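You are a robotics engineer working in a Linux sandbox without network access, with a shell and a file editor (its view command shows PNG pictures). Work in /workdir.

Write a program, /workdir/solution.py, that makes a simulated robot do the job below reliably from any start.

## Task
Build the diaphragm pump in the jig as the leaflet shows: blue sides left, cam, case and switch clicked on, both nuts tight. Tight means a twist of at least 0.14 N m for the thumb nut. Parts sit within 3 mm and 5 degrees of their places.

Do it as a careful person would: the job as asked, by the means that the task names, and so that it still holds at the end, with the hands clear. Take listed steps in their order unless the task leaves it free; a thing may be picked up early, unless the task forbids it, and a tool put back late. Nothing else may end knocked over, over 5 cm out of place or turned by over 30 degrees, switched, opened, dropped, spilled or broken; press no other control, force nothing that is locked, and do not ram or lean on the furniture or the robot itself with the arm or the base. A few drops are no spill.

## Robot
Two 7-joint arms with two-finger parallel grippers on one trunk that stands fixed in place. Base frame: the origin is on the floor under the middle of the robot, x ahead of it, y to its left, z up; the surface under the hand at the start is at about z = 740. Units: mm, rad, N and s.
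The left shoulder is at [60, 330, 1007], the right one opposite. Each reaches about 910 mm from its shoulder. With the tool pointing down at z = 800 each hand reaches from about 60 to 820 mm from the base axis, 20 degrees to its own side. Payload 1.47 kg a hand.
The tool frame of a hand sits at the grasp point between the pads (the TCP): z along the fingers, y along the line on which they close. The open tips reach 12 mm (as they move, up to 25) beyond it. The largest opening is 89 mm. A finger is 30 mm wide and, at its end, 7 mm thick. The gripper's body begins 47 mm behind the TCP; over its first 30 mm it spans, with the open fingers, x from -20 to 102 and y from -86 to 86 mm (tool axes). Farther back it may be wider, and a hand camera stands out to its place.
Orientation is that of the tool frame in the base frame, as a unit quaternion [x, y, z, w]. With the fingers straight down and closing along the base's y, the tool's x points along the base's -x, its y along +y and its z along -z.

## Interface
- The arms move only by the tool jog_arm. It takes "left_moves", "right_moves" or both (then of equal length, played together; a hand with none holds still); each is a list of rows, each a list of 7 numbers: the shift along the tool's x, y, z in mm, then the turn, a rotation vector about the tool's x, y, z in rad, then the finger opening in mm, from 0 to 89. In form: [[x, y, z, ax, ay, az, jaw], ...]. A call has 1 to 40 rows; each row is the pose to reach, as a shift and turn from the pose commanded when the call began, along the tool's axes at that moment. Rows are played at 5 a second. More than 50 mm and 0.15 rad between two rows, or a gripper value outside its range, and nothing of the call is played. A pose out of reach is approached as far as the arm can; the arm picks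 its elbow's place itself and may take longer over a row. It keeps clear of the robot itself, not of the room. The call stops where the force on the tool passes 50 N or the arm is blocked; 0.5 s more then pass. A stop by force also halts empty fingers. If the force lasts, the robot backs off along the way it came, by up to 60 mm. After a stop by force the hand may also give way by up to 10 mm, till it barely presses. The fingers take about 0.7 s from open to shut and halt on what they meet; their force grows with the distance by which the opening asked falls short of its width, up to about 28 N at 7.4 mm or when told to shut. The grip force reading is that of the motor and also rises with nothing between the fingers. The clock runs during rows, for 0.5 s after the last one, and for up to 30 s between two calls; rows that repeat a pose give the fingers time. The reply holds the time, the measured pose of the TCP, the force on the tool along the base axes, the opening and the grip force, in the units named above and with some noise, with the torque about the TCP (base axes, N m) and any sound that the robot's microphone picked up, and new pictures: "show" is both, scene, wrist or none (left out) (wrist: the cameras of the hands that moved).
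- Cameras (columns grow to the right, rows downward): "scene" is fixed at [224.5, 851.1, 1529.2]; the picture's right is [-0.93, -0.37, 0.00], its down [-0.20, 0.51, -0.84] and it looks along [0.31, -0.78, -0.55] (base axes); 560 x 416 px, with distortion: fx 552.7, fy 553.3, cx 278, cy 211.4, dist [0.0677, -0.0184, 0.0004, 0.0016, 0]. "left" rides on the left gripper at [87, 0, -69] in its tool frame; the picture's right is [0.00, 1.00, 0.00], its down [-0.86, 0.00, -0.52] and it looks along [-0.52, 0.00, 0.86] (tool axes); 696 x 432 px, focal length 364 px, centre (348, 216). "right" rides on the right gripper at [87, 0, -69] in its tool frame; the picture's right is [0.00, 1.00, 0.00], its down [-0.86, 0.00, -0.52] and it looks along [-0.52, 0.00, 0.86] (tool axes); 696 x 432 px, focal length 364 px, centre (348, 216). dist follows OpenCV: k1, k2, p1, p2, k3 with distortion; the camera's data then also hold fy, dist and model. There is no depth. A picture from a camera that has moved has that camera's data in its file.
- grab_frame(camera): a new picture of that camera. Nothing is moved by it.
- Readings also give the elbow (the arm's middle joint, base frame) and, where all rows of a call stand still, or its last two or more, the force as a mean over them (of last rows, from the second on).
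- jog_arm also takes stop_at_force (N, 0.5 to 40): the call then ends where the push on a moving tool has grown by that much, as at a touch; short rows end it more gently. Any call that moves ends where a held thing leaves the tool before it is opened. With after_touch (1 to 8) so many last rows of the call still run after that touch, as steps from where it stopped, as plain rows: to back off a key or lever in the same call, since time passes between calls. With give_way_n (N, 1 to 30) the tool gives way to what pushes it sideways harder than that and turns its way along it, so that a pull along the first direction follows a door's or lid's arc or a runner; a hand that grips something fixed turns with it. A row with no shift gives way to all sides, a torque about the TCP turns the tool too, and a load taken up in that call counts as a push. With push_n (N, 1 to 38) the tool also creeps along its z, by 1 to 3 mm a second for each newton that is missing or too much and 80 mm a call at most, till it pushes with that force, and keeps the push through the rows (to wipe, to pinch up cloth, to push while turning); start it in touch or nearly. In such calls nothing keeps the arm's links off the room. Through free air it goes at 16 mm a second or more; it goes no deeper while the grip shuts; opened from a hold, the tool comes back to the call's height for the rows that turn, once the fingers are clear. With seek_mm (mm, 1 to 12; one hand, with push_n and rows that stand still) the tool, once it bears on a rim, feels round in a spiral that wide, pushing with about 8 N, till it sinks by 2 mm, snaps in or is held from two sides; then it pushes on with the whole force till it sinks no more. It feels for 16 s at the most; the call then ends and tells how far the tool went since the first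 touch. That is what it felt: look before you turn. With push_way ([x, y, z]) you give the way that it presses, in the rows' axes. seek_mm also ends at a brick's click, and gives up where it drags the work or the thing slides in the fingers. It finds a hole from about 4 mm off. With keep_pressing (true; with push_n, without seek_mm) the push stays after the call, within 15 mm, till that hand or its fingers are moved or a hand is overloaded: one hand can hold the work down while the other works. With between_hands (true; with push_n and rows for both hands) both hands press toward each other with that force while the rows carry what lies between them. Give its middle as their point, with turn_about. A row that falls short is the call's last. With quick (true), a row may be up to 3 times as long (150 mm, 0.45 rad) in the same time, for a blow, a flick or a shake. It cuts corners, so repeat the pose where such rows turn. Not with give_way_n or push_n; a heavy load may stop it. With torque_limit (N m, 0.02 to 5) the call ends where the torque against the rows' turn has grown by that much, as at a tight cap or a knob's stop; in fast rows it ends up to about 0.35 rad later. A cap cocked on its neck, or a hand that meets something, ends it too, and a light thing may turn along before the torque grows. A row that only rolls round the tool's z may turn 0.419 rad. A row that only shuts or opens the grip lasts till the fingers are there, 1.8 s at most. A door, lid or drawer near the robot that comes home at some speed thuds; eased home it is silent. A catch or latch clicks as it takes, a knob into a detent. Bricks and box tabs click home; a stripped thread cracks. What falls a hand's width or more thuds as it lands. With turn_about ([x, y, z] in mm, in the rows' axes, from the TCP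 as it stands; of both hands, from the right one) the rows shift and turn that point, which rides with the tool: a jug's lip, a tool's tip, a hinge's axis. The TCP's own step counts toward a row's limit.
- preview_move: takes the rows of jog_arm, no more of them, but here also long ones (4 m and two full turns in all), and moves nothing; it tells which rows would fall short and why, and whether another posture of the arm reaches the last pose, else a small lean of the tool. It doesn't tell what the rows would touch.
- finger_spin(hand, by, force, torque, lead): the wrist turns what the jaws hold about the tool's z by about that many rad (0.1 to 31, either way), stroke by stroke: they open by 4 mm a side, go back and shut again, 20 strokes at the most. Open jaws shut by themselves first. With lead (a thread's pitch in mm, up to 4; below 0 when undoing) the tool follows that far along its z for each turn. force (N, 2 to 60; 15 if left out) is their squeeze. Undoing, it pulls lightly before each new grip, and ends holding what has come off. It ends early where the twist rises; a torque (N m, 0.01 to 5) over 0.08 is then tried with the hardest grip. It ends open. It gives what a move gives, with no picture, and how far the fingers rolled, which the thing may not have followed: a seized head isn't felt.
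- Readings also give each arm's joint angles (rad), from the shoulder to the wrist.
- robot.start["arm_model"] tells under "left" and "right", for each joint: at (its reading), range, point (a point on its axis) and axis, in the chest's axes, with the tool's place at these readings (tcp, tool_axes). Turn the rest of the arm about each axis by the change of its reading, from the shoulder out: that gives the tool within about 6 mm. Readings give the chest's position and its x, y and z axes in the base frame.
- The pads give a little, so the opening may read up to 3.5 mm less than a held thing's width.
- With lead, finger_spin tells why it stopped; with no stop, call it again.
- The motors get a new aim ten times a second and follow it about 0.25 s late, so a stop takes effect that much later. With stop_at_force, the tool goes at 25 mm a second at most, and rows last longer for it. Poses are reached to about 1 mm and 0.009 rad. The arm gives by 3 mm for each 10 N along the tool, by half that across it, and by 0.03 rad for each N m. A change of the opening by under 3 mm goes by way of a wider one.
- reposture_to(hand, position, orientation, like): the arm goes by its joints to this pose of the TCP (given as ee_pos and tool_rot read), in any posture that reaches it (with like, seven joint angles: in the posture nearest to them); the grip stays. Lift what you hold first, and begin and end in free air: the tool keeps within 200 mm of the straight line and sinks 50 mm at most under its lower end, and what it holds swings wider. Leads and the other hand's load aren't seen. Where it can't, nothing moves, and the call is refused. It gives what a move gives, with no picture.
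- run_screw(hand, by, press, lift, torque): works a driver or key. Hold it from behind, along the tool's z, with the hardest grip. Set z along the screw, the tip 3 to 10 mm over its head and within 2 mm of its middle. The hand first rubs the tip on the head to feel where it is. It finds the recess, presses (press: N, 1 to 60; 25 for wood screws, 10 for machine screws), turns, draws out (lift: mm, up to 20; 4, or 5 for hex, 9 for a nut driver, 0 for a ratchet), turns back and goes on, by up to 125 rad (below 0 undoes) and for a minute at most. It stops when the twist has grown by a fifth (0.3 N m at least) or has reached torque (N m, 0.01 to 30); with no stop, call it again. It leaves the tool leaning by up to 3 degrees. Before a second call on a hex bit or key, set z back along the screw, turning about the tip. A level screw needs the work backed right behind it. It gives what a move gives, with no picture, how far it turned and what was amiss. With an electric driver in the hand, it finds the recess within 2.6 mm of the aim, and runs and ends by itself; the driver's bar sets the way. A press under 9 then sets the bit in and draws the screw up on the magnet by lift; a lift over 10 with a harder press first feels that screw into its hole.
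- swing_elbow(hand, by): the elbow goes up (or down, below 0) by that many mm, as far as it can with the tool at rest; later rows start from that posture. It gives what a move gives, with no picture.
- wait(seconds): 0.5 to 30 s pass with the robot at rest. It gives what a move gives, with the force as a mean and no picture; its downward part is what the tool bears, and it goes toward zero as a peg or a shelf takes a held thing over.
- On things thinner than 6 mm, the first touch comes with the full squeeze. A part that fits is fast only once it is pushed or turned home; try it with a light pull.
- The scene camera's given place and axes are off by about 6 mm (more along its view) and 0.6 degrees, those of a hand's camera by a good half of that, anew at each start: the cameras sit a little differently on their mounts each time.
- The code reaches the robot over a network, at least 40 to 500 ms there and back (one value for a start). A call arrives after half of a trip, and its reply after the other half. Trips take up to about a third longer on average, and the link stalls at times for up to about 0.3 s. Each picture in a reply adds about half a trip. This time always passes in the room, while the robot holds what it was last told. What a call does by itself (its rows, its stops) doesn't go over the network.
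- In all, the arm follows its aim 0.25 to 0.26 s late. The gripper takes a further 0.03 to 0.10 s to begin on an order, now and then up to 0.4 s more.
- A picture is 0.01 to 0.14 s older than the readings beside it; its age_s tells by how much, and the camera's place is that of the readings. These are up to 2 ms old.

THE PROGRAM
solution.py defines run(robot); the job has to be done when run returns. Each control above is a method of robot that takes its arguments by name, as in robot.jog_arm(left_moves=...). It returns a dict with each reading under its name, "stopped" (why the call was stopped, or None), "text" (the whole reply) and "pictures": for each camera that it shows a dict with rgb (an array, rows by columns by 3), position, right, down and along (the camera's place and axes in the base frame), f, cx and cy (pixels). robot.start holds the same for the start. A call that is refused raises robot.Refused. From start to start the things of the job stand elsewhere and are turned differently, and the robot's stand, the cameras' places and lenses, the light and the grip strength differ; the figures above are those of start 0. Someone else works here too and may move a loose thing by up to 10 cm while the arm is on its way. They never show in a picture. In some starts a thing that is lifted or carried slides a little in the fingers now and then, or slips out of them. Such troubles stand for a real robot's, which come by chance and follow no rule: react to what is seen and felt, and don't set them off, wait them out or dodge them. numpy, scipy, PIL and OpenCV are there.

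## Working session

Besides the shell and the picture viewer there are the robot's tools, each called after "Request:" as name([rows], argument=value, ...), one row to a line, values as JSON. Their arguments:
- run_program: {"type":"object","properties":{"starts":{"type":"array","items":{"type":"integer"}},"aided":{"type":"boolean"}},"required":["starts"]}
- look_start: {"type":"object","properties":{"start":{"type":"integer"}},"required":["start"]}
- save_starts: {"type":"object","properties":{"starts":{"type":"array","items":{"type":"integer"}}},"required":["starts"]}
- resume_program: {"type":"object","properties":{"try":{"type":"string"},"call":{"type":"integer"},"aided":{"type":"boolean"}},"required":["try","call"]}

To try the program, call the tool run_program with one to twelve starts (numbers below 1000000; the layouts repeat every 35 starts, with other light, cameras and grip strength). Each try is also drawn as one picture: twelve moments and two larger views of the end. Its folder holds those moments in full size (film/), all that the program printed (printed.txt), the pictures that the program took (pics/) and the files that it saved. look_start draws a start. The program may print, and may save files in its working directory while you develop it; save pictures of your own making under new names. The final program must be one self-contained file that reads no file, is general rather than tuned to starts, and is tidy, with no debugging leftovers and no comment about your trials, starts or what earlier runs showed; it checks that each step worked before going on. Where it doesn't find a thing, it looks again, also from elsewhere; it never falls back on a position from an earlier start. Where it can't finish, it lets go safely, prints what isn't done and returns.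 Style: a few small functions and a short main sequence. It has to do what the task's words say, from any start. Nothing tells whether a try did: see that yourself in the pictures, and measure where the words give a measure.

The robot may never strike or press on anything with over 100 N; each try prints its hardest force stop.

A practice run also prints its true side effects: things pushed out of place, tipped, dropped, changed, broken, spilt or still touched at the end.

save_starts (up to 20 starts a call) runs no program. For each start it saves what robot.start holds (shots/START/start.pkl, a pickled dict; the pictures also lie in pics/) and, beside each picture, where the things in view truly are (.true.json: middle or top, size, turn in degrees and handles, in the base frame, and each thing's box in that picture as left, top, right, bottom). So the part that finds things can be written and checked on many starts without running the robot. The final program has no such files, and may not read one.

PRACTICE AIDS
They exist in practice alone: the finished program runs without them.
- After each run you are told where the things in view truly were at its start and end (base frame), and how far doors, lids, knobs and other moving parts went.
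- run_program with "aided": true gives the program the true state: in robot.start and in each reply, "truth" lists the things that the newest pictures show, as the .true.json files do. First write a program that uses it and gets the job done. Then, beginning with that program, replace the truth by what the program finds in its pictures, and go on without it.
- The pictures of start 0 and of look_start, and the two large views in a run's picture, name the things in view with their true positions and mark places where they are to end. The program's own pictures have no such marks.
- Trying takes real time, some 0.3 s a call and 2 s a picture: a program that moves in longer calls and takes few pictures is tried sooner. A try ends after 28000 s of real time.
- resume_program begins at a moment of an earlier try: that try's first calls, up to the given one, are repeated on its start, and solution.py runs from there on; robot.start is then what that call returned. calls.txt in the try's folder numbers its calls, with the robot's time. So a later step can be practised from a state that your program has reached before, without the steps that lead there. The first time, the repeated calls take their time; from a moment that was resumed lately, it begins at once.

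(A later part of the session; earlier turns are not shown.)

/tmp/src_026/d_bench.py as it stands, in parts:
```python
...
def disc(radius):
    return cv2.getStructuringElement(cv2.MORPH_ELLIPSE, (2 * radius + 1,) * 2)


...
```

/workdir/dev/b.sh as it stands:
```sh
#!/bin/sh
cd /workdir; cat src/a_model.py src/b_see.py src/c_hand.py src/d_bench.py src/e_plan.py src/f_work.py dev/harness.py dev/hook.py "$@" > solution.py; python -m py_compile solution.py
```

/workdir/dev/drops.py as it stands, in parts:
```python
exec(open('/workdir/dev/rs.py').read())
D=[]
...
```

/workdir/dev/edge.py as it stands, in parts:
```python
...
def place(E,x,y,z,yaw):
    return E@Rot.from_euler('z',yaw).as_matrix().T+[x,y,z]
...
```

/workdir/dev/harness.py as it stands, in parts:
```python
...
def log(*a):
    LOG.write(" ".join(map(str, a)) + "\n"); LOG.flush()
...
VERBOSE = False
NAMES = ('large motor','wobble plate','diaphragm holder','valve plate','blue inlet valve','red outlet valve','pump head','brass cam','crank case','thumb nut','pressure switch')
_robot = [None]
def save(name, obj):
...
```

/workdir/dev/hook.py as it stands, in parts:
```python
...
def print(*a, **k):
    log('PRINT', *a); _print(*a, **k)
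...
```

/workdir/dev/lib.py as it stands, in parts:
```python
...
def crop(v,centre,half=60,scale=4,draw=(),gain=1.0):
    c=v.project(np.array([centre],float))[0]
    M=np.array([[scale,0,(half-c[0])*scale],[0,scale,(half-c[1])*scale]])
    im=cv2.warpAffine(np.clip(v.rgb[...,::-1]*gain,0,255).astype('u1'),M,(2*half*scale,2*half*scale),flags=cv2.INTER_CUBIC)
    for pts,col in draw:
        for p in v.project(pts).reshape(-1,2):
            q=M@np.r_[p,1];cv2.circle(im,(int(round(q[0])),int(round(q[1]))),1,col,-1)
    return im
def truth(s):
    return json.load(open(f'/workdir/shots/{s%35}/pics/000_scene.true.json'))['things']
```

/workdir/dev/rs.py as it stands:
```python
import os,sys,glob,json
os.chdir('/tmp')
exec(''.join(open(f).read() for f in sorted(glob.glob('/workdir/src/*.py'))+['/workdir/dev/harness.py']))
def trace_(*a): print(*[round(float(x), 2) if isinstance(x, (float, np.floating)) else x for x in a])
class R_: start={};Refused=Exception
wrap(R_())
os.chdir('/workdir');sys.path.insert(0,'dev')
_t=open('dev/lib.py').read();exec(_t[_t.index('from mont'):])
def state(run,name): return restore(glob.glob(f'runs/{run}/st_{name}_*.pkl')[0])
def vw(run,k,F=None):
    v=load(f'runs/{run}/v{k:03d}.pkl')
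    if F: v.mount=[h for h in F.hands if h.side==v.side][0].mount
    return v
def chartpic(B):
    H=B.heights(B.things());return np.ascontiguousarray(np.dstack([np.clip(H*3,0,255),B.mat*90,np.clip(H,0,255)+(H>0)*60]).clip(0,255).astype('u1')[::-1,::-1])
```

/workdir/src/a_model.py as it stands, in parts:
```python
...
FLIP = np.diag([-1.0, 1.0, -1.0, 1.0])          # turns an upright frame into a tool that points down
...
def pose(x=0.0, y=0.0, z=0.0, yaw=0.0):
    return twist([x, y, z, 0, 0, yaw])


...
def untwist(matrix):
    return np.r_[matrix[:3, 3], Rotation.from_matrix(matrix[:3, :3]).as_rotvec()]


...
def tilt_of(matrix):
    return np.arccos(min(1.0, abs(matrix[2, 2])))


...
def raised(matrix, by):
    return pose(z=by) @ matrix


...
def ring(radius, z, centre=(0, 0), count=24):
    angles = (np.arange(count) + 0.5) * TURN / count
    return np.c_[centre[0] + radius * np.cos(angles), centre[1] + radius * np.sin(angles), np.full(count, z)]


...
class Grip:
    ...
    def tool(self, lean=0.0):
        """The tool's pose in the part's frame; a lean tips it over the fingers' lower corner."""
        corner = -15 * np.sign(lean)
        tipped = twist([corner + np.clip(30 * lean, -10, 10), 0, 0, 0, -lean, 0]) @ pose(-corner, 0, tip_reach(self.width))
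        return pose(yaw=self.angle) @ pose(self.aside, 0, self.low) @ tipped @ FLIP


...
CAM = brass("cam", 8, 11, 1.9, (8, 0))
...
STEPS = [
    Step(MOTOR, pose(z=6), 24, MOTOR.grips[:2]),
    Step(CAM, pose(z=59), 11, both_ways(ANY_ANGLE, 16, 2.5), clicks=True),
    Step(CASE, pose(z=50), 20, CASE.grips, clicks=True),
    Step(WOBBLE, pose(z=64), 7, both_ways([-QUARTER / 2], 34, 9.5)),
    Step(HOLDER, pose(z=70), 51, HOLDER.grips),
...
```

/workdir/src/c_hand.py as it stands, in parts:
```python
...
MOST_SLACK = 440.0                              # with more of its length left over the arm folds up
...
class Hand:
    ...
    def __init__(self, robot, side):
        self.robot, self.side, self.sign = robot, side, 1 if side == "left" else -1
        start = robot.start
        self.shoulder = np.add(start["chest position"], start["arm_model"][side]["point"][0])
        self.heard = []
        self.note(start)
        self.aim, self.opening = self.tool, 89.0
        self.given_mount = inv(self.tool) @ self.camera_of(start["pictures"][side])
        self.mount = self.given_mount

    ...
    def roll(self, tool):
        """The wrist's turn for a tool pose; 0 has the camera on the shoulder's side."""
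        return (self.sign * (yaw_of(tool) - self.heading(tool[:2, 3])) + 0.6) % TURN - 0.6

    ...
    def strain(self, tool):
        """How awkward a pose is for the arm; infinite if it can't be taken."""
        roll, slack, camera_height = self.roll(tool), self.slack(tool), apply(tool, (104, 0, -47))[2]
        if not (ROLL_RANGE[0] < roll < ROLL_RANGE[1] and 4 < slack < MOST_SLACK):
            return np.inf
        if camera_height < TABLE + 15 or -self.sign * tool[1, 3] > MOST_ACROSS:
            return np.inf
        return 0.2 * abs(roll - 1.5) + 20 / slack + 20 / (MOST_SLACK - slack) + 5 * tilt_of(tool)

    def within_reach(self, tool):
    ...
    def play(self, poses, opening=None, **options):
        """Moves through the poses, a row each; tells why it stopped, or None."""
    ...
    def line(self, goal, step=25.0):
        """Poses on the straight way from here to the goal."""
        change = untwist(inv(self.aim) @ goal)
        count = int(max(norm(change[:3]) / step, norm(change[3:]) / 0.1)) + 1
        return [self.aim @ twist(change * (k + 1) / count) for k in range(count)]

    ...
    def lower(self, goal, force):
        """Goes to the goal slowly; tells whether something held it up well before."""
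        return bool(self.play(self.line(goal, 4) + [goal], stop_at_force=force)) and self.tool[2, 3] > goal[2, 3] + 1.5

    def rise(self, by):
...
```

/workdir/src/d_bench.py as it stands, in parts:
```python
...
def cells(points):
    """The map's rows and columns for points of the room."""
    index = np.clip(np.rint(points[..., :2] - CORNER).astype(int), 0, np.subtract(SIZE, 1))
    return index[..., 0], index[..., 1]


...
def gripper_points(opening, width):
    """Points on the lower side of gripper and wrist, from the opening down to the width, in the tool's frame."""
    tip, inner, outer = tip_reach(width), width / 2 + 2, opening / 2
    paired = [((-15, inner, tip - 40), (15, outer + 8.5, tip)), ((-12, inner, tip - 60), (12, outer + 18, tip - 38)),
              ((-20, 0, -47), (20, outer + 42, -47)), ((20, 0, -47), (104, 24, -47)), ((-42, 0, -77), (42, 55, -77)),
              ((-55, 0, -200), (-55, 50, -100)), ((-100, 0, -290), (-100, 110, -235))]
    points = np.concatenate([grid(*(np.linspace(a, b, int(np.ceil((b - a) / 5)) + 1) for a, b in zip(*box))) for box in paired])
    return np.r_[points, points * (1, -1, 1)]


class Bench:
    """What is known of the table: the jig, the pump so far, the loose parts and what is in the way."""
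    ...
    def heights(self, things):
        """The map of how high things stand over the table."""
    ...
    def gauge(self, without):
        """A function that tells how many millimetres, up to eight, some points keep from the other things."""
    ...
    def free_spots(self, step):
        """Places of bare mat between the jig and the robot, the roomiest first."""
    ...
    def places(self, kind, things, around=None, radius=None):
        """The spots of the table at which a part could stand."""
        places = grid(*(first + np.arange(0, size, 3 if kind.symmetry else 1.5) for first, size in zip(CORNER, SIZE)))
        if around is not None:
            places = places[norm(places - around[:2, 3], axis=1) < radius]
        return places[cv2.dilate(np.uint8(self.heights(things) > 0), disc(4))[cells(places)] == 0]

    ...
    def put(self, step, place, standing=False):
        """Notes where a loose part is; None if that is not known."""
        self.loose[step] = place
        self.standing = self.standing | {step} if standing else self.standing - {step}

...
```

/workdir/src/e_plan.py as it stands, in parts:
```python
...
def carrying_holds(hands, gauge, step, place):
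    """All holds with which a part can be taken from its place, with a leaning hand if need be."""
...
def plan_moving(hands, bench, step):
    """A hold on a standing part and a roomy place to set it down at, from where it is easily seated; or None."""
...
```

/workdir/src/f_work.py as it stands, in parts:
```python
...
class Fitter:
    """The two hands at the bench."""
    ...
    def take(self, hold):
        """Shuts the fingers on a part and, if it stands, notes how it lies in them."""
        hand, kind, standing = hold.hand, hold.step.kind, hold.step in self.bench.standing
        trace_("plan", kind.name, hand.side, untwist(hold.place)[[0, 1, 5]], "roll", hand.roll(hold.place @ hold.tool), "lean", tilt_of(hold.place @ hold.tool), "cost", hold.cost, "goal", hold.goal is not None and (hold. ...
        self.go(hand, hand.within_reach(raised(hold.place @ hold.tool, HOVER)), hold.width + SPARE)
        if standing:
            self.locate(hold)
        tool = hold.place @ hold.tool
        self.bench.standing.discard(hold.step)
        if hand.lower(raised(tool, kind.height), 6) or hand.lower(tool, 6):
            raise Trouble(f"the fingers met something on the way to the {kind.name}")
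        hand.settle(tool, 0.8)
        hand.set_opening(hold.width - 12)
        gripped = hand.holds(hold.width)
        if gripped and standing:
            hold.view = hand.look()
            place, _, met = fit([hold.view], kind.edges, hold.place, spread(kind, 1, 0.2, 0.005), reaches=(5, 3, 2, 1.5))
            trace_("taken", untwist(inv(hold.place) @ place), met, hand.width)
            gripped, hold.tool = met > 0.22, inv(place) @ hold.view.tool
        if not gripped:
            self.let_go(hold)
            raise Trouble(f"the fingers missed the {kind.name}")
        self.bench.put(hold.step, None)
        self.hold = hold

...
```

```bash
cd /workdir && grep -v -E '^   view|TWISTED|stop_at_force.: 6\} pos.*[0-9] N$' runs/030_start12/log.txt | cut -c1-220 | sed 's/stops so far: [0-9]*, the hardest at [0-9]* N//' | head -120
```

```text
resync left [-165.42   77.25   31.49    0.36    0.03    2.89]
resync right [  0.5    0.9  -30.71   0.01  -0.     0.  ]
   TRUTH {'name': 'large motor', 'centre': [382.0, -202.0, 758.0], 'size': [35.0, 30.0, 64.0], 'yaw': -45.0, 'tilt': 90, 'foot_top_z': [734.0, 781.0]}
   TRUTH {'name': 'crank case', 'centre': [498.0, -129.0, 764.0], 'size': [52.0, 52.0, 71.0], 'yaw': 164.0, 'tilt': 95, 'foot_top_z': [735.0, 794.0]}
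   TRUTH {'name': 'thumb nut', 'centre': [128.0, -185.0, 53.0], 'size': [22.0, 22.0, 14.0], 'yaw': 172.0, 'tilt': 180, 'foot_top_z': [46.0, 60.0]}
   TRUTH {'name': 'pressure switch', 'centre': [398.0, -150.0, 751.0], 'size': [22.0, 22.0, 26.0], 'yaw': 76.0, 'tilt': 90, 'foot_top_z': [736.0, 767.0]}
[('motor', False), ('cam', array([712.14,  -6.65])), ('crank case', False), ('wobble plate', array([543.06, -14.28])), ('diaphragm holder', array([467.86, -21.32])), ('valve plate', array([663.58,  82.06])), ('blue inlet
== saved step0 at call 850
[856] blot [ 378. -204.  740.] 0.49
[856] blot [ 590. -356.  740.] 0.33
[856] blot [ 502. -364.  740.] 0.28
[868] blot [ 382. -200.  740.] 0.48
[868] study fallen [ 405.55 -179.84  757.94] [-0.73 -0.69  0.01] 0.15
[868] plan motor right [ 405.55 -179.84    1.32] roll 1.17 lean 0.0 cost 29.41 goal (array([366.05, -72.7 , 757.94]), np.float64(0.01))
   #878 t2812 jog_arm right {'stop_at_force': 3} pos [341.5 -49.2 769.4] F [-0.9 -1.  -2.1] T [-0.04  0.01 -0.01] w 64.0 g 28.5 |  stopped in row 7 (right hand): the force on the tool 
   TRUTH {'name': 'large motor', 'centre': [350.0, -44.0, 758.0], 'size': [35.0, 30.0, 64.0], 'yaw': -149.0, 'tilt': 90, 'foot_top_z': [735.0, 781.0]}
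[894] blot [348. -50. 740.] 0.43
[894] study fallen [366.5  -72.06 757.94] [-0.5   0.86  0.  ] 0.07
[894] plan motor right [366.5  -72.06   0.88] roll 1.79 lean 0.3 cost 7.73 goal (array([406.24,  73.61, 743.04]), np.float64(0.99))
   #901 t2892 jog_arm right {'stop_at_force': 3} pos [395.5  70.3 765.2] F [ 0.9  1.2 -0.7] T [ 0.04 -0.02  0.03] w 34.9 g 27.7 |  stopped in row 7 (right hand): the force on the tool 
[918] study upright [407.12  74.02 739.79  -0.    -0.     1.15] 0.38
[918] plan motor right [407.12  74.02   1.15] roll 1.28 lean 0.0 cost 0.63 goal False
[923] hover [ 0.49  1.19 -0.03  0.   -0.   -0.04] [0.59, 0.68]
[929] taken [-0.18  0.33  0.09 -0.   -0.    0.  ] 0.54 30.1
[932] carried 0 0.87 30.1
   #937 t2986 jog_arm right {'stop_at_force': 4} pos [610.5 -24.9 800.6] F [-0.1  1.9 -2.3] T [ 0.07  0.   -0.01] w 30.1 g 27.5 |  stopped in row 8 (right hand): the force on the tool 
[937] gap [ 0.23  1.03 -0.11  0.    0.    0.  ] []
[937] gap [ 0.23  1.03 -0.11  0.    0.    0.  ] []
[945] inspect [-0.2   0.21 -1.28  0.83  0.52  0.82] 0.55
== done motor, cpu 34
== saved step1 at call 945
[946] plan valve plate left [663.58  82.06  -1.08] roll 0.88 lean 0.0 cost 0.47 goal (array([350.23, -44.94, 740.  ]), np.float64(1.0))
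[950] hover [-0.67 -0.34  0.06  0.   -0.    0.01] [0.71, 0.74]
[956] taken [ 0.24 -0.1   0.02  0.   -0.    0.  ] 0.71 52.0
   #958 t3036 jog_arm left {'stop_at_force': 3} pos [350.  -46.2 766.2] F [0.4 0.1 0.8] T [-0.02 -0.02  0.03] w 52.0 g 28.1 |  stopped in row 7 (left hand): the force on the tool chang
PRINT Mishap: there is no room to take hold of the cam.
[975] blot [718.  -8. 740.] 0.32
[975] study fallen [711.6   -1.22 748.  ] [ 0.08 -1.    0.01] 0.2
PRINT Mishap: there is no room to take hold of the cam.
[989] study upright [711.79  -5.91 739.73  -0.    -0.    -0.  ] 0.56
[989] plan cam right [711.79  -5.91  -2.55] roll 3.01 lean 0.15 cost 1.81 goal (array([ 510.23, -104.94,  740.  ]), np.float64(1.0))
[992] hover [-0.96  0.61 -0.   -0.    0.    0.  ] [0.58, 0.65]
[1001] taken [ 0.75 -0.18  0.05 -0.   -0.    0.  ] 0.6 14.9
   #1003 t3155 jog_arm right {'stop_at_force': 3} pos [ 511.2 -103.   769.9] F [-0.4 -0.1  0.3] T [0. 0. 0.] w 14.9 g 28.1 |  stopped in row 7 (right hand): the force on the tool chang
[1006] plan cam right [ 510.23 -104.94   -0.19] roll 1.44 lean 0.0 cost 0.52 goal False
[1009] hover [-1.38  0.17  0.01 -0.   -0.   -0.  ] [0.9, 0.94]
   TRUTH {'name': 'crank case', 'centre': [501.0, -136.0, 764.0], 'size': [52.0, 52.0, 71.0], 'yaw': -168.0, 'tilt': 95, 'foot_top_z': [735.0, 794.0]}
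[1014] taken [ 0.25  0.34  0.01 -0.   -0.    0.  ] 0.4 15.0
[1017] carried 0 0.63 15.0
   #1019 t3188 jog_arm right {'stop_at_force': 4} pos [611.2 -25.  825.7] F [-1.4  1.3  1.4] T [0.03 0.01 0.02] w 15.0 g 27.7 | 
[1019] gap [ 0.84 -0.01 -0.19 -0.    0.01 -0.  ] []
[1019] gap [ 0.84 -0.01 -0.19 -0.    0.01 -0.  ] []
   #1020 t3190 jog_arm right {'push_n': 8} pos [611.2 -24.9 825.6] F [-1.9  1.7  6.5] T [0.05 0.06 0.05] w 15.0 g 27.3 | 
[1020] gap [ 0.93  0.17 -0.29  0.    0.01 -0.  ] []
   #1021 t3192 jog_arm right {'push_n': 13} pos [611.3 -24.4 824. ] F [-4.9  0.1 11.3] T [ 0.02  0.18 -0.02] w 15.0 g 27.3 | 
[1021] gap [ 0.95  0.76 -1.89  0.    0.01 -0.  ] []
   #1022 t3194 jog_arm right {'push_n': 18} pos [611.6 -24.3 823.2] F [-3.6  0.9 16.8] T [ 0.05  0.2  -0.02] w 15.0 g 28.1 | 
[1022] gap [ 1.34  0.94 -2.69  0.01  0.   -0.  ] []
   #1023 t3196 jog_arm right {'push_n': 23} pos [611.7 -24.1 823.2] F [-6.1 -1.5 21.8] T [-0.09  0.29 -0.03] w 15.0 g 27.5 | 
[1023] gap [ 1.42  1.09 -2.69  0.01  0.01 -0.  ] []
PRINT Mishap: the cam did not click on.
   #1026 t3203 jog_arm right {'stop_at_force': 3} pos [ 508.4 -103.9  766.5] F [ 0.8 -0.6 -0.4] T [ 0.01 -0.03 -0.01] w 15.0 g 27.4 |  stopped in row 7 (right hand): the force on the t
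[1042] study upright [503.21 -96.35 739.61  -0.    -0.     0.  ] 0.54
[1042] plan cam right [503.21 -96.35  -0.2 ] roll 1.47 lean 0.0 cost 0.52 goal False
[1046] hover [-0.24  0.11  0.01 -0.   -0.    0.  ] [0.83, 0.79]
[1052] taken [-1.49  1.66 -0.04 -0.   -0.   -0.  ] 0.74 15.0
[1055] carried 0 0.97 15.0
   #1060 t3278 jog_arm right {'stop_at_force': 4} pos [611.9 -26.1 827.1] F [-1.5  0.1 -0.7] T [0.02 0.04 0.03] w 15.0 g 28.2 | heard: snap  stopped in row 5 (right hand): the force on
[1060] gap [ 0.03  0.53  0.17 -0.    0.    0.01] ['snap']
[1060] gap [ 0.03  0.53  0.17 -0.    0.    0.01] ['snap']
[1068] inspect [ 0.26  0.94  0.2   0.86 -2.48 -0.  ] 0.6
== done cam, cpu 22
== saved step2 at call 1068
[1075] blot [ 504. -172.  740.] 0.32
[1087] blot [ 508. -162.  740.] 0.25
[1087] study fallen [ 510.33 -169.47  766.36] [-0.29  0.96 -0.01] 0.26
[1087] plan crank case right [ 510.33 -169.47    1.41] roll 1.64 lean 0.0 cost 5.13 goal (array([385.88,  93.21, 752.15]), np.float64(0.88))
   #1093 t3374 jog_arm right {'stop_at_force': 3} pos [376.5  89.3 770.4] F [-1.1 -0.3 -0.3] T [-0.02 -0.03 -0.01] w 52.3 g 28.2 |  stopped in row 7 (right hand): the force on the tool
[1110] study upright [381.33  91.24 739.67  -0.     0.     0.4 ] 0.43
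[1110] plan crank case right [381.33  91.24   0.4 ] roll 2.09 lean 0.0 cost 0.71 goal False
[1115] hover [ 0.06  0.74 -0.06  0.   -0.   -0.01] [0.75, 0.76]
[1120] taken [-0.53  0.67 -0.28  0.01 -0.   -0.01] 0.75 52.0
[1123] carried 0 0.78 52.0
   #1128 t3464 jog_arm right {'stop_at_force': 4} pos [610.  -25.2 822. ] F [ 0.9  2.1 -0.8] T [ 0.19 -0.04 -0.04] w 52.0 g 27.9 | heard: snap  stopped in row 8 (right hand): the force
[1128] gap [-0.41  0.72  0.02  0.   -0.    0.01] ['snap']
[1128] gap [-0.41  0.72  0.02  0.   -0.    0.01] ['snap']
[1136] inspect [-0.02 -0.19 -0.94 -0.08 -0.46  0.5 ] 0.79
[1136] pump [-0.02 -0.19 -0.93 -0.06 -0.47  0.5 ] 0.8
== done crank case, cpu 18
== saved step3 at call 1136
[1136] plan wobble plate right [543.06 -14.28   0.98] roll 0.38 lean 0.0 cost 3.96 goal False
[1139] hover [-0.31  0.47 -0.04  0.    0.   -0.  ] [0.79, 0.77]
[1148] taken [ 0.89  0.64 -0.01  0.   -0.   -0.  ] 0.62 34.1
   TRUTH {'name': 'wobble plate', 'centre': [609.0, -23.0, 827.0], 'size': [34.0, 34.0, 17.0], 'yaw': 138.0, 'tilt': 11, 'foot_top_z': [814.0, 840.0]}
[1153] carried -12 0.16 34.4
PRINT Mishap: the wobble plate slid in the fingers.
   #1155 t3519 jog_arm right {'stop_at_force': 3} pos [542.5 -13.4 778.5] F [ 0.9 -0.2  0.1] T [-0.01  0.04 -0.01] w 34.4 g 28.0 |  stopped in row 7 (right hand): the force on the tool
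[1169] study upright [540.31 -13.91 740.14   0.    -0.    -0.  ] 0.69
[1169] plan wobble plate right [540.31 -13.91   0.79] roll 0.58 lean 0.0 cost 1.52 goal False
[1173] hover [-0.25  0.39 -0.05  0.    0.   -0.  ] [0.6, 0.81]
   #1175 t3571 jog_arm right {'stop_at_force': 6} pos [540.3 -12.6 778.8] F [-0.4  0.   0.4] T [ 0.03 -0.01 -0.01] w 46.9 g 0.0 |  stopped in row 6 (right hand): the force on the tool 
PRINT Mishap: the fingers met something on the way to the wobble plate.
[1188] study upright [540.2  -14.08 740.06   0.    -0.    -0.  ] 0.76
[1188] plan wobble plate right [540.2  -14.08   0.79] roll 0.58 lean 0.0 cost 1.52 goal False
[1192] hover [-0.17  0.22 -0.04  0.    0.   -0.  ] [0.83, 0.75]
   #1194 t3623 jog_arm right {'stop_at_force': 6} pos [540.2 -12.6 778.6] F [0.4 0.2 0.1] T [ 0.02 -0.02 -0.02] w 47.3 g 0.0 |  stopped in row 6 (right hand): the force on the tool cha
PRINT Mishap: the fingers met something on the way to the wobble plate.
[1207] study upright [540.09 -14.13 740.05  -0.    -0.     0.  ] 0.73
[1207] plan wobble plate right [540.09 -14.13   0.79] roll 0.58 lean 0.0 cost 1.52 goal False
[1211] hover [ 0.41  0.16 -0.04  0.    0.   -0.  ] [0.85, 0.9]
   #1213 t3675 jog_arm right {'stop_at_force': 6} pos [540.8 -12.1 778.7] F [-0.3 -0.6 -0.1] T [ 0.03 -0.03  0.02] w 46.8 g 0.0 |  stopped in row 6 (right hand): the force on the tool 
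PRINT Mishap: the fingers met something on the way to the wobble plate.
[1226] study upright [540.25 -14.01 740.06   0.     0.    -0.  ] 0.72
[1226] plan wobble plate right [540.25 -14.01   0.79] roll 0.58 lean 0.0 cost 1.52 goal False
[1230] hover [-0.06  0.13 -0.04  0.    0.    0.  ] [0.79, 0.73]
[1239] taken [ 0.94  1.02 -0.07  0.   -0.   -0.  ] 0.75 33.4
[1245] carried 4 0.69 33.4
PRINT Mishap: the wobble plate slid in the fingers.
   #1247 t3755 jog_arm right {'stop_at_force': 3} pos [541.  -12.7 778.5] F [-0.6 -0.7  1.3] T [ 0.02 -0.1  -0.03] w 33.4 g 28.1 |  stopped in row 7 (right hand): the force on the tool
[1261] study upright [541.06 -12.56 740.03   0.    -0.    -0.  ] 0.77
```

View /workdir/runs/030_start12/film.png

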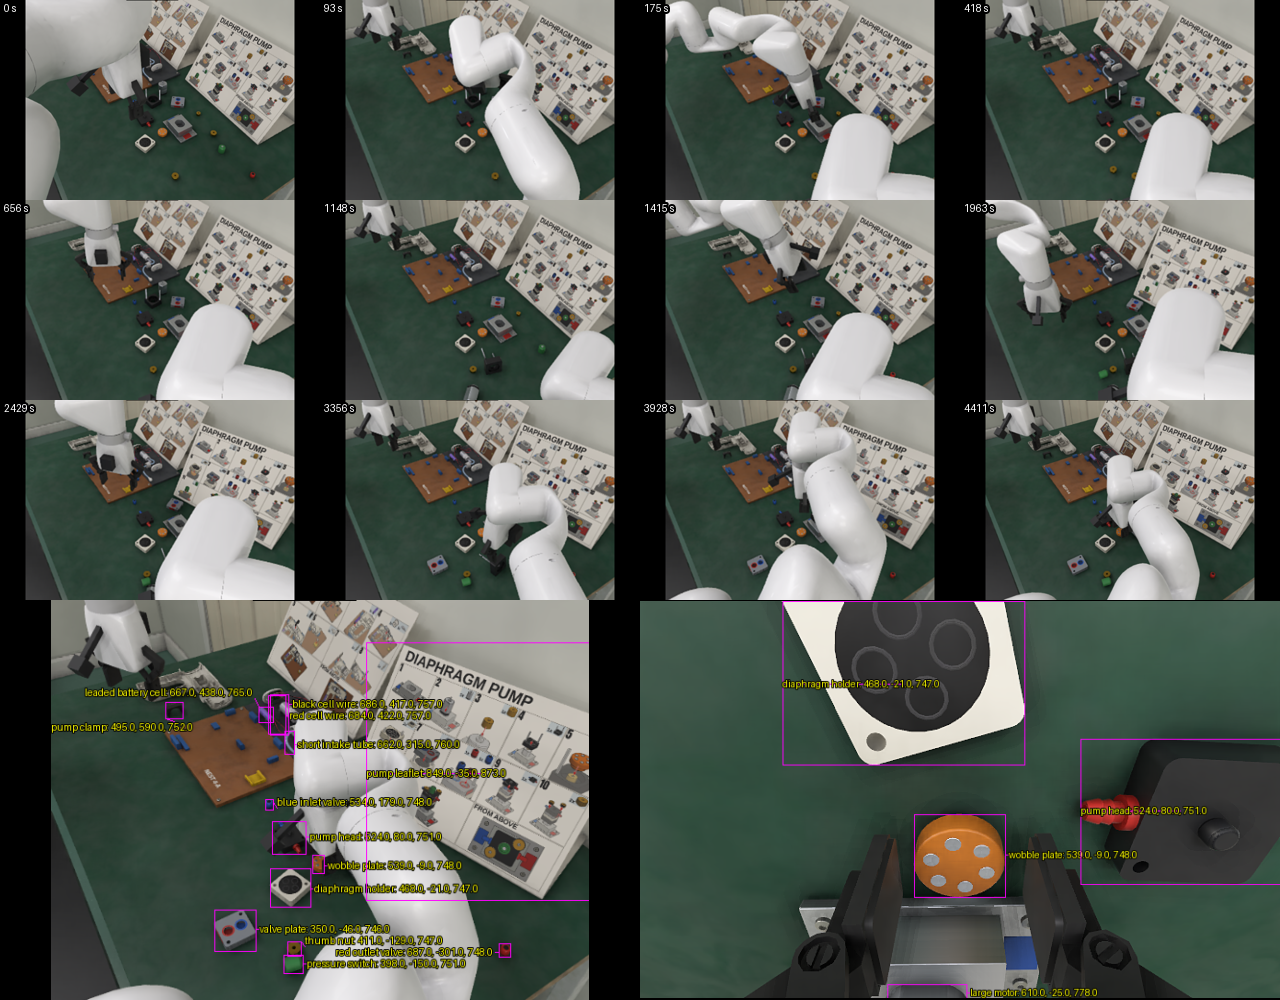

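```bash
cd /workdir && grep -v -E 'TWISTED' runs/030_start12/log.txt | sed 's/stops so far: [0-9]*, the hardest at [0-9]* N//' | awk '/saved step3/{f=1} f' | grep -E 'view|taken|carried|TRUTH|#' | awk '/view/{printf "v%s ", $2; next} {print}' | cut -c1-200 | head -60; grep -E 'view.*call (1014|1017|1052|1055|1009)' runs/030_start12/log.txt; ls runs | grep start12; sed -n '/1239/,/1247/p' runs/030_start12/calls.txt
```

```text
v99    #1140 t3489 jog_arm right {'stop_at_force': 6} pos [542.7 -15.2 792.2] F [ 0.  -0.2 -0.4] T [ 0.   -0.02  0.01] w 47.1 g 0.0 | 
   #1141 t3491 jog_arm right {'stop_at_force': 6} pos [543.5 -13.7 778.3] F [0.4 0.1 5.4] T [ 0.04 -0.27  0.02] w 47.1 g 0.0 | 
v100 [1148] taken [ 0.89  0.64 -0.01  0.   -0.   -0.  ] 0.62 34.1
   TRUTH {'name': 'wobble plate', 'centre': [609.0, -23.0, 827.0], 'size': [34.0, 34.0, 17.0], 'yaw': 138.0, 'tilt': 11, 'foot_top_z': [814.0, 840.0]}
v101 [1153] carried -12 0.16 34.4
   #1155 t3519 jog_arm right {'stop_at_force': 3} pos [542.5 -13.4 778.5] F [ 0.9 -0.2  0.1] T [-0.01  0.04 -0.01] w 34.4 g 28.0 |  stopped in row 7 (right hand): the force on the tool changed by as m
v102 v103 v104 v105 v106    #1174 t3569 jog_arm right {'stop_at_force': 6} pos [540.7 -14.2 790.7] F [ 0.  -0.3  0.1] T [-0.04 -0.01 -0.03] w 46.9 g 0.0 | 
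   #1175 t3571 jog_arm right {'stop_at_force': 6} pos [540.3 -12.6 778.8] F [-0.4  0.   0.4] T [ 0.03 -0.01 -0.01] w 46.9 g 0.0 |  stopped in row 6 (right hand): the force on the tool changed by as mu
v107 v108 v109 v110 v111    #1193 t3620 jog_arm right {'stop_at_force': 6} pos [538.8 -13.9 791. ] F [-0.5 -0.5 -0.3] T [0.01 0.   0.  ] w 47.3 g 0.1 | 
   #1194 t3623 jog_arm right {'stop_at_force': 6} pos [540.2 -12.6 778.6] F [0.4 0.2 0.1] T [ 0.02 -0.02 -0.02] w 47.3 g 0.0 |  stopped in row 6 (right hand): the force on the tool changed by as much 
v112 v113 v114 v115 v116    #1212 t3672 jog_arm right {'stop_at_force': 6} pos [541.2 -13.1 790.9] F [ 0.6  0.6 -0.5] T [-0.01 -0.03  0.03] w 46.8 g 0.1 | 
   #1213 t3675 jog_arm right {'stop_at_force': 6} pos [540.8 -12.1 778.7] F [-0.3 -0.6 -0.1] T [ 0.03 -0.03  0.02] w 46.8 g 0.0 |  stopped in row 6 (right hand): the force on the tool changed by as mu
v117 v118 v119 v120 v121    #1231 t3724 jog_arm right {'stop_at_force': 6} pos [540.1 -13.8 791.6] F [ 0.5 -0.2  0.4] T [ 0.01 -0.02  0.01] w 47.3 g 0.0 | 
   #1232 t3726 jog_arm right {'stop_at_force': 6} pos [539.9 -12.  778.6] F [-0.7 -1.   4.5] T [ 0.06 -0.31 -0.03] w 47.3 g 0.2 | 
v122 [1239] taken [ 0.94  1.02 -0.07  0.   -0.   -0.  ] 0.75 33.4
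v123 [1245] carried 4 0.69 33.4
   #1247 t3755 jog_arm right {'stop_at_force': 3} pos [541.  -12.7 778.5] F [-0.6 -0.7  1.3] T [ 0.02 -0.1  -0.03] w 33.4 g 28.1 |  stopped in row 7 (right hand): the force on the tool changed by as m
v124 v125 v126 v127 v128    #1266 t3806 jog_arm right {'stop_at_force': 6} pos [540.1 -13.9 791.5] F [-0.4 -0.5  0.7] T [ 0.   -0.01 -0.02] w 46.8 g 0.1 | 
   #1267 t3808 jog_arm right {'stop_at_force': 6} pos [541.7 -12.  778.7] F [-0.7 -0.8  5.4] T [ 0.05 -0.35 -0.02] w 46.8 g 0.0 | 
v129 [1274] taken [ 1.92  1.92 -0.06  0.    0.   -0.  ] 0.87 32.9
v130 [1281] carried 6 0.19 33.7
   #1283 t3837 jog_arm right {'stop_at_force': 3} pos [540.3 -12.4 778.8] F [ 0.  -0.3  0.9] T [ 0.04 -0.06 -0.02] w 33.7 g 27.6 |  stopped in row 7 (right hand): the force on the tool changed by as m
v131 v132 v133 v134 v135    #1302 t3888 jog_arm right {'stop_at_force': 6} pos [540.  -12.7 791.4] F [-1.  -0.2 -0.3] T [-0.01 -0.02 -0.02] w 47.1 g 0.1 | 
   #1303 t3890 jog_arm right {'stop_at_force': 6} pos [539.9 -10.4 778.7] F [0.2 0.3 0. ] T [-0.01  0.02  0.01] w 47.1 g 0.1 |  stopped in row 6 (right hand): the force on the tool changed by as much 
v136 v137 v138 v139 v140    #1321 t3939 jog_arm right {'stop_at_force': 6} pos [538.8 -11.7 791.2] F [-0.6 -0.8 -0.2] T [-0.01 -0.01  0.01] w 46.8 g 0.0 | 
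   #1322 t3941 jog_arm right {'stop_at_force': 6} pos [540.2 -10.  779.2] F [ 0.5 -0.9  0.9] T [ 0.03 -0.05 -0.03] w 46.8 g 0.1 |  stopped in row 6 (right hand): the force on the tool changed by as mu
v141 v142 v143 v144 v145    #1340 t3990 jog_arm right {'stop_at_force': 6} pos [538.3 -11.  791.2] F [0.8 0.5 0.5] T [-0.04  0.   -0.02] w 47.1 g 0.1 | 
   #1341 t3992 jog_arm right {'stop_at_force': 6} pos [539.3  -9.6 778.8] F [-0.1  0.  -0.3] T [0.   0.02 0.01] w 47.1 g 0.0 |  stopped in row 6 (right hand): the force on the tool changed by as much 
v146 v147 v148 v149 v150    #1359 t4041 jog_arm right {'stop_at_force': 6} pos [539.4 -11.1 790.2] F [ 0.2  0.8 -0.5] T [ 0.02 -0.01 -0.03] w 46.4 g 0.2 | 
   #1360 t4043 jog_arm right {'stop_at_force': 6} pos [540.7 -10.7 778.6] F [-0.1  0.1  0. ] T [-0.03  0.01  0.  ] w 46.4 g 0.2 |  stopped in row 6 (right hand): the force on the tool changed by as mu
v151 v152 v153 v154 v155    #1378 t4092 jog_arm right {'stop_at_force': 6} pos [539.9 -13.  790.5] F [ 0.2  0.8 -0.5] T [ 0.04 -0.01  0.  ] w 47.0 g 0.1 | 
   #1379 t4094 jog_arm right {'stop_at_force': 6} pos [539.9 -10.6 778.7] F [0.  0.  5.6] T [ 0.02 -0.3   0.02] w 47.0 g 0.0 | 
v156 [1386] taken [ 0.79  0.61 -0.06  0.    0.   -0.  ] 0.74 33.2
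v157 [1393] carried 4 0.7 33.5
   #1395 t4124 jog_arm right {'stop_at_force': 3} pos [539.3 -11.3 778.2] F [ 1.  -0.9  0.6] T [0.03 0.   0.02] w 33.5 g 28.0 |  stopped in row 7 (right hand): the force on the tool changed by as much
v158 v159 v160 v161 v162    #1414 t4174 jog_arm right {'stop_at_force': 6} pos [538.5  -9.5 790.8] F [-0.4  0.   0.5] T [0.03 0.03 0.01] w 46.5 g 0.1 | 
   #1415 t4176 jog_arm right {'stop_at_force': 6} pos [539.9  -9.2 778.5] F [-1.1 -0.2  5.7] T [ 0.05 -0.34  0.01] w 46.5 g 0.0 | 
v163 [1422] taken [ 1.17  0.81 -0.07  0.    0.    0.  ] 0.47 33.3
v164 [1429] carried 5 0.72 33.3
   #1431 t4206 jog_arm right {'stop_at_force': 3} pos [539.   -9.6 778.4] F [0.  0.8 1.9] T [ 0.03 -0.02 -0.01] w 33.3 g 27.7 |  stopped in row 7 (right hand): the force on the tool changed by as much
v165 v166 v167 v168 v169    #1450 t4257 jog_arm right {'stop_at_force': 6} pos [539.6 -10.4 791.2] F [0.1 1.1 0.5] T [0.   0.   0.04] w 46.8 g 0.0 | 
   #1451 t4259 jog_arm right {'stop_at_force': 6} pos [539.5  -8.2 778.8] F [ 0.  -1.5  0.2] T [ 0.02 -0.04 -0.02] w 46.8 g 0.0 |  stopped in row 6 (right hand): the force on the tool changed by as mu
v170 v171 v172 v173 v174    #1469 t4307 jog_arm right {'stop_at_force': 6} pos [538.4  -9.1 790.1] F [0.  0.2 0.7] T [ 0.02 -0.02  0.01] w 46.4 g 0.0 | 
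   #1470 t4310 jog_arm right {'stop_at_force': 6} pos [540.1  -8.1 778.9] F [-0.2  0.4  1. ] T [ 0.01 -0.03 -0.07] w 46.4 g 0.1 |  stopped in row 6 (right hand): the force on the tool changed by as mu
v175 v176 v177 v178 v179    #1488 t4358 jog_arm right {'stop_at_force': 6} pos [539.3  -9.6 792.5] F [-0.3 -0.3  0.4] T [-0.01 -0.02  0.  ] w 47.1 g 0.1 | 
   #1489 t4360 jog_arm right {'stop_at_force': 6} pos [539.1  -8.9 779.2] F [-0.6  0.4  0.7] T [-0.02 -0.08  0.01] w 47.1 g 0.1 |  stopped in row 6 (right hand): the force on the tool changed by as mu
v180 v181 v182 v183 v184    #1507 t4409 jog_arm right {'stop_at_force': 6} pos [537.7  -9.7 791. ] F [0.9 0.2 0.4] T [ 0.02 -0.02 -0.01] w 47.0 g 0.1 | 
   #1508 t4411 jog_arm right {'stop_at_force': 6} pos [539.   -8.3 778.6] F [-0.8  0.4 -0.4] T [ 0.05 -0.03  0.  ] w 47.0 g 0.0 |  stopped in row 6 (right hand): the force on the tool changed by as mu
   view 72 right call 1009
   view 73 right call 1014
   view 74 right call 1017
   view 80 right call 1052
   view 81 right call 1055
029_start12
030_start12
1239 3735.1 s grab_frame
1240 3740.4 s jog_arm
1241 3742.0 s jog_arm
1242 3743.3 s jog_arm
1243 3744.9 s jog_arm
1244 3746.3 s wait
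1245 3746.8 s grab_frame
1246 3752.2 s jog_arm
1247 3754.6 s jog_arm
```

```bash
cd /workdir && export OMP_NUM_THREADS=1 && cat > /tmp/m.py <<'E'
exec(open('/workdir/dev/rs.py').read())
from PIL import Image
ims=[]
for k in (72,73,74,79,80,81):
    v=vw('030_start12',k);t=v.truth;t=t['things'] if isinstance(t,dict) else t
    c=[x for x in t if x['name']=='brass cam'][0];m=[x for x in t if x['name']=='large motor']
    print(k,{a:b for a,b in c.items() if a!='box'},[(x['centre'],x['yaw'],x.get('tilt')) for x in m],untwist(v.tool))
    ims.append(crop(v,c['centre'],80,3)[...,::-1])
Image.fromarray(np.vstack([np.hstack(ims[:3]),np.hstack(ims[3:])])).save('/tmp/m.png')
F=state('030_start12','step1');B=F.bench;st=STEPS[1]
B.put(STEPS[5],pose(350.23,-44.94,740,3.1),True)
g=B.gauge(st);hs=carrying_holds(F.hands,g,st,B.loose[st]);print([(h.hand.side,round(h.cost,2),round(h.hand.roll(h.place@h.tool),2),round(tilt_of(h.tool),2)) for h in hs[:10]])
print([p[:2,3] for p in B.free_spots(st)[:25]]);print(plan_moving(F.hands,B,st) is not None)
print([(s.kind.name, p is not None and p[:2, 3]) for s, p in B.loose.items()])
E
python /tmp/m.py
```

```text
72 {'name': 'brass cam', 'centre': [509.0, -105.0, 745.0], 'size': [16.0, 16.0, 11.0], 'yaw': 11.0, 'tilt': 0, 'foot_top_z': [740.0, 751.0]} [([610.0, -25.0, 778.0], 91.0, 0)] [ 510.7  -105.    837.5     1.48    2.77    0.01]
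73 {'name': 'brass cam', 'centre': [504.0, -96.0, 746.0], 'size': [16.0, 16.0, 11.0], 'yaw': 11.0, 'tilt': 1, 'foot_top_z': [740.0, 751.0]} [([610.0, -25.0, 778.0], 91.0, 0)] [ 509.1  -104.3   766.9    -1.48   -2.77   -0.  ]
74 {'name': 'brass cam', 'centre': [602.0, -18.0, 821.0], 'size': [16.0, 16.0, 11.0], 'yaw': 22.0, 'tilt': 0, 'foot_top_z': [815.0, 826.0]} [([610.0, -25.0, 778.0], 91.0, 0)] [609.1  -24.4  841.9    1.2    2.9    0.01]
79 {'name': 'brass cam', 'centre': [503.0, -97.0, 745.0], 'size': [16.0, 16.0, 11.0], 'yaw': 9.0, 'tilt': 0, 'foot_top_z': [740.0, 751.0]} [([610.0, -25.0, 778.0], 90.0, 0)] [504.   -95.8  838.2   -1.49  -2.77  -0.01]
80 {'name': 'brass cam', 'centre': [502.0, -95.0, 746.0], 'size': [16.0, 16.0, 11.0], 'yaw': 12.0, 'tilt': 1, 'foot_top_z': [740.0, 751.0]} [([610.0, -25.0, 778.0], 90.0, 0)] [503.   -96.2  767.9   -1.48  -2.77  -0.01]
81 {'name': 'brass cam', 'centre': [611.0, -25.0, 820.0], 'size': [16.0, 16.0, 11.0], 'yaw': 23.0, 'tilt': 1, 'foot_top_z': [815.0, 826.0]} [([610.0, -25.0, 778.0], 90.0, 0)] [611.9  -26.   842.6   -1.21  -2.89  -0.01]
[]
[array([ 510.23, -104.94]), array([ 390.23, -204.94]), array([ 330.23, -144.94]), array([ 350.23, -184.94]), array([ 370.23, -204.94]), array([ 410.23, -224.94]), array([ 410.23, -204.94]), array([ 350.23, -204.94]), array([ 550.23, -144.94]), array([ 390.23, -224.94]), array([390.23,  55.06]), array([ 490.23, -104.94]), array([ 370.23, -224.94]), array([370.23,  55.06]), array([ 330.23, -164.94]), array([ 430.23, -244.94]), array([ 410.23, -244.94]), array([410.23,  75.06]), array([350.23,  55.06]), array([ 350.23, -224.94]), array([430.23,  75.06]), array([390.23,  75.06]), array([ 390.23, -244.94]), array([ 370.23, -244.94]), array([370.23,  75.06])]
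False
[('cam', array([712.14,  -6.65])), ('crank case', False), ('wobble plate', array([543.06, -14.28])), ('diaphragm holder', array([467.86, -21.32])), ('valve plate', array([350.23, -44.94])), ('blue inlet valve', array([535.61, 178.79])), ('red outlet valve', array([ 686.84, -301.55])), ('pump head', array([524.59,  78.77])), ('thumb nut', array([ 411.74, -128.25])), ('thumb nut', array([702.99,  -2.31])), ('pressure switch', False)]
```

View /tmp/m.png

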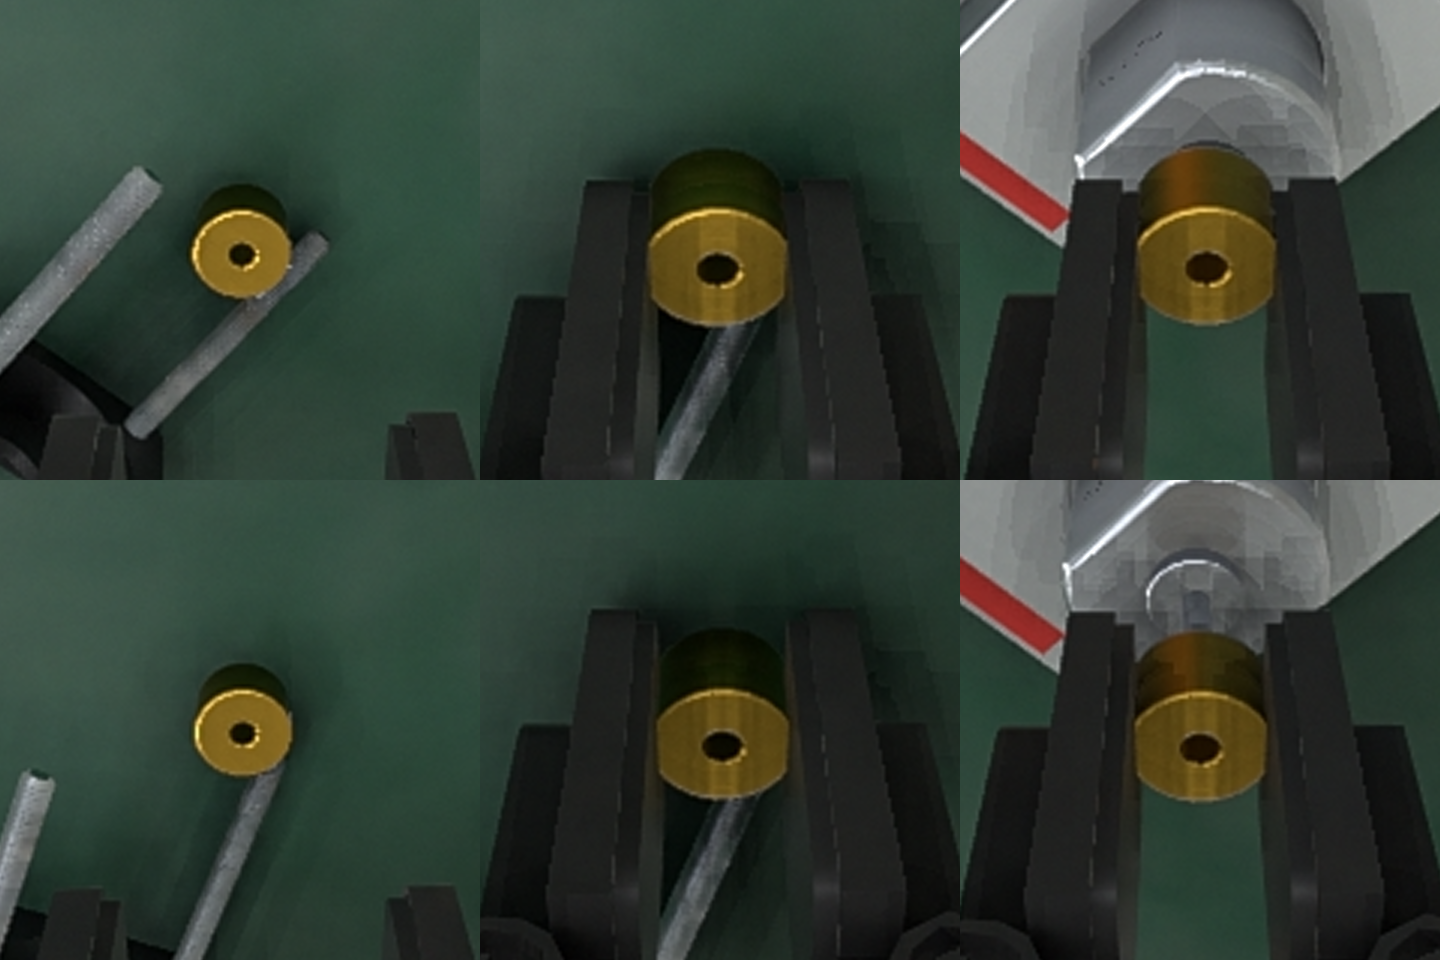

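```bash
cd /workdir && cat > /tmp/ed.py <<'E'
def sub(f,a,b):
    f='/workdir/src/'+f
    s=open(f).read(); assert s.count(a)==1,(f,a,s.count(a)); open(f,'w').write(s.replace(a,b))
E
python - <<'E'
exec(open('/tmp/ed.py').read())
sub('d_bench.py','    return np.r_[points, points * (1, -1, 1)]','    return np.r_[points, points * (1, -1, 1), ring(48, -78, count=60), ring(58, -78, count=72)]')
sub('d_bench.py','''        return places[cv2.dilate(np.uint8(self.heights(things) > 0), disc(4))[cells(places)] == 0]''',
'''        taken = cv2.dilate(np.uint8(self.heights(things) > 0), disc(min(10, int(kind.radius - 2))))
        return places[taken[cells(places)] == 0]''')
sub('c_hand.py','''        self.heard = []
''','''        self.heard, self.snags = [], []                 # sounds, and poses on the way to which the fingers met something
''')
sub('c_hand.py','''        return 0.2 * abs(roll - 1.5) + 20 / slack + 20 / (MOST_SLACK - slack) + 5 * tilt_of(tool)
''','''        wariness = sum(5 * np.exp(-norm((tool - snag) * (1, 1, 1, 0.05)) ** 2) for snag in self.snags)
        return 0.2 * abs(roll - 1.5) + 20 / slack + 20 / (MOST_SLACK - slack) + 5 * tilt_of(tool) + wariness
''')
sub('f_work.py','''        if hand.lower(raised(tool, kind.height), 6) or hand.lower(tool, 6):
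''','''        if hand.lower(raised(tool, kind.height), 6) or hand.lower(tool, 6):
            hand.snags.append(tool)
''')
sub('c_hand.py','''        return bool(self.play(self.line(goal, 4) + [goal], stop_at_force=force)) and self.tool[2, 3] > goal[2, 3] + 1.5
''','''        stopped = self.play(self.line(goal, 4) + [goal], stop_at_force=force)
        return self.tool[2, 3] > goal[2, 3] + (1.5 if stopped else 3)
''')
E
cat > dev/x_cam.py <<'E'

import os
if os.getcwd().endswith(('start71', 'start72')) or True:
    UP = pose(z=11) @ FLIP
    _study = Bench.study
    def _study2(self, step, views, guess):
        _study(self, step, views, guess)
        place = self.loose[step]
        if step.kind is CAM and place is not None and place[:3, 2] @ guess[:3, 2] < -0.5:
            self.put(step, place @ UP)
    _fit2 = Fitter.fit_on
    def _fit3(self, step):
        if step.kind is CAM and abs(self.bench.jig[1, 3] - FLIP_AT[1]) < 8 and abs(self.bench.jig[0, 3] - FLIP_AT[0]) < 8:
            log('FLIPPING THE CAM')
            Bench.study = _study2
            self.bench.put(step, self.bench.loose[step] @ UP)
        _fit2(self, step)
    Fitter.fit_on = _fit3
E
export OMP_NUM_THREADS=1; python - <<'E'
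exec(open('/workdir/dev/lib.py').read())
for s in range(35):
    t=truth(s); print(s,[x['centre'][:2] for x in t if 'jig' in x['name']],end='; ')
E
ls runs | grep 025
```

```text
0 []; 1 []; 2 []; 3 []; 4 []; 5 []; 6 []; 7 []; 8 []; 9 []; 10 []; 11 []; 12 []; 13 []; 14 []; 15 []; 16 []; 17 []; 18 []; 19 []; 20 []; 21 []; 22 []; 23 []; 24 []; 25 []; 26 []; 27 []; 28 []; 29 []; 30 []; 31 []; 32 []; 33 []; 34 []; 025_start1
025_start2
025_start20
025_start26
025_start27
025_start34
025_start4
025_start5
025_start6
025_start7
025_start8
025_start9
```

```bash
cd /workdir && export OMP_NUM_THREADS=1; python - <<'E'
exec(open('/workdir/dev/lib.py').read())
for s in (0,3,10,11,12,13,14,15,16,17,18,19):
    t=truth(s); print(s,[x['centre'][:2] for x in t if 'cam' in x['name']],end='; ')
E
```

```text
0 [[754.0, 30.0]]; 3 [[747.0, 145.0]]; 10 [[719.0, 126.0]]; 11 [[746.0, 22.0]]; 12 [[712.0, -6.0]]; 13 [[791.0, 24.0]]; 14 [[779.0, 30.0]]; 15 [[746.0, 154.0]]; 16 [[818.0, 123.0]]; 17 [[533.0, 98.0]]; 18 [[685.0, 63.0]]; 19 [[714.0, 167.0]]; 
```

```bash
cd /workdir && cat > dev/x_cam.py <<'E'

UP = pose(z=11) @ FLIP
_study = Bench.study
def _study2(self, step, views, guess):
    _study(self, step, views, guess)
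    place = self.loose[step]
    if step.kind is CAM and place is not None and place[:3, 2] @ guess[:3, 2] < -0.5:
        self.put(step, place @ UP)
_fit2 = Fitter.fit_on
def _fit3(self, step):
    if step.kind is CAM and self.bench.loose[step] is not None and norm(self.bench.loose[step][:2, 3] - (533, 98)) < 10:
        log('FLIPPING THE CAM')
        Bench.study = _study2
        self.bench.put(step, self.bench.loose[step] @ UP)
    _fit2(self, step)
Fitter.fit_on = _fit3
E
sh dev/b.sh dev/x_cam.py; rm -rf /tmp/src_031; cp -r src /tmp/src_031
```

```text
(no output)
```

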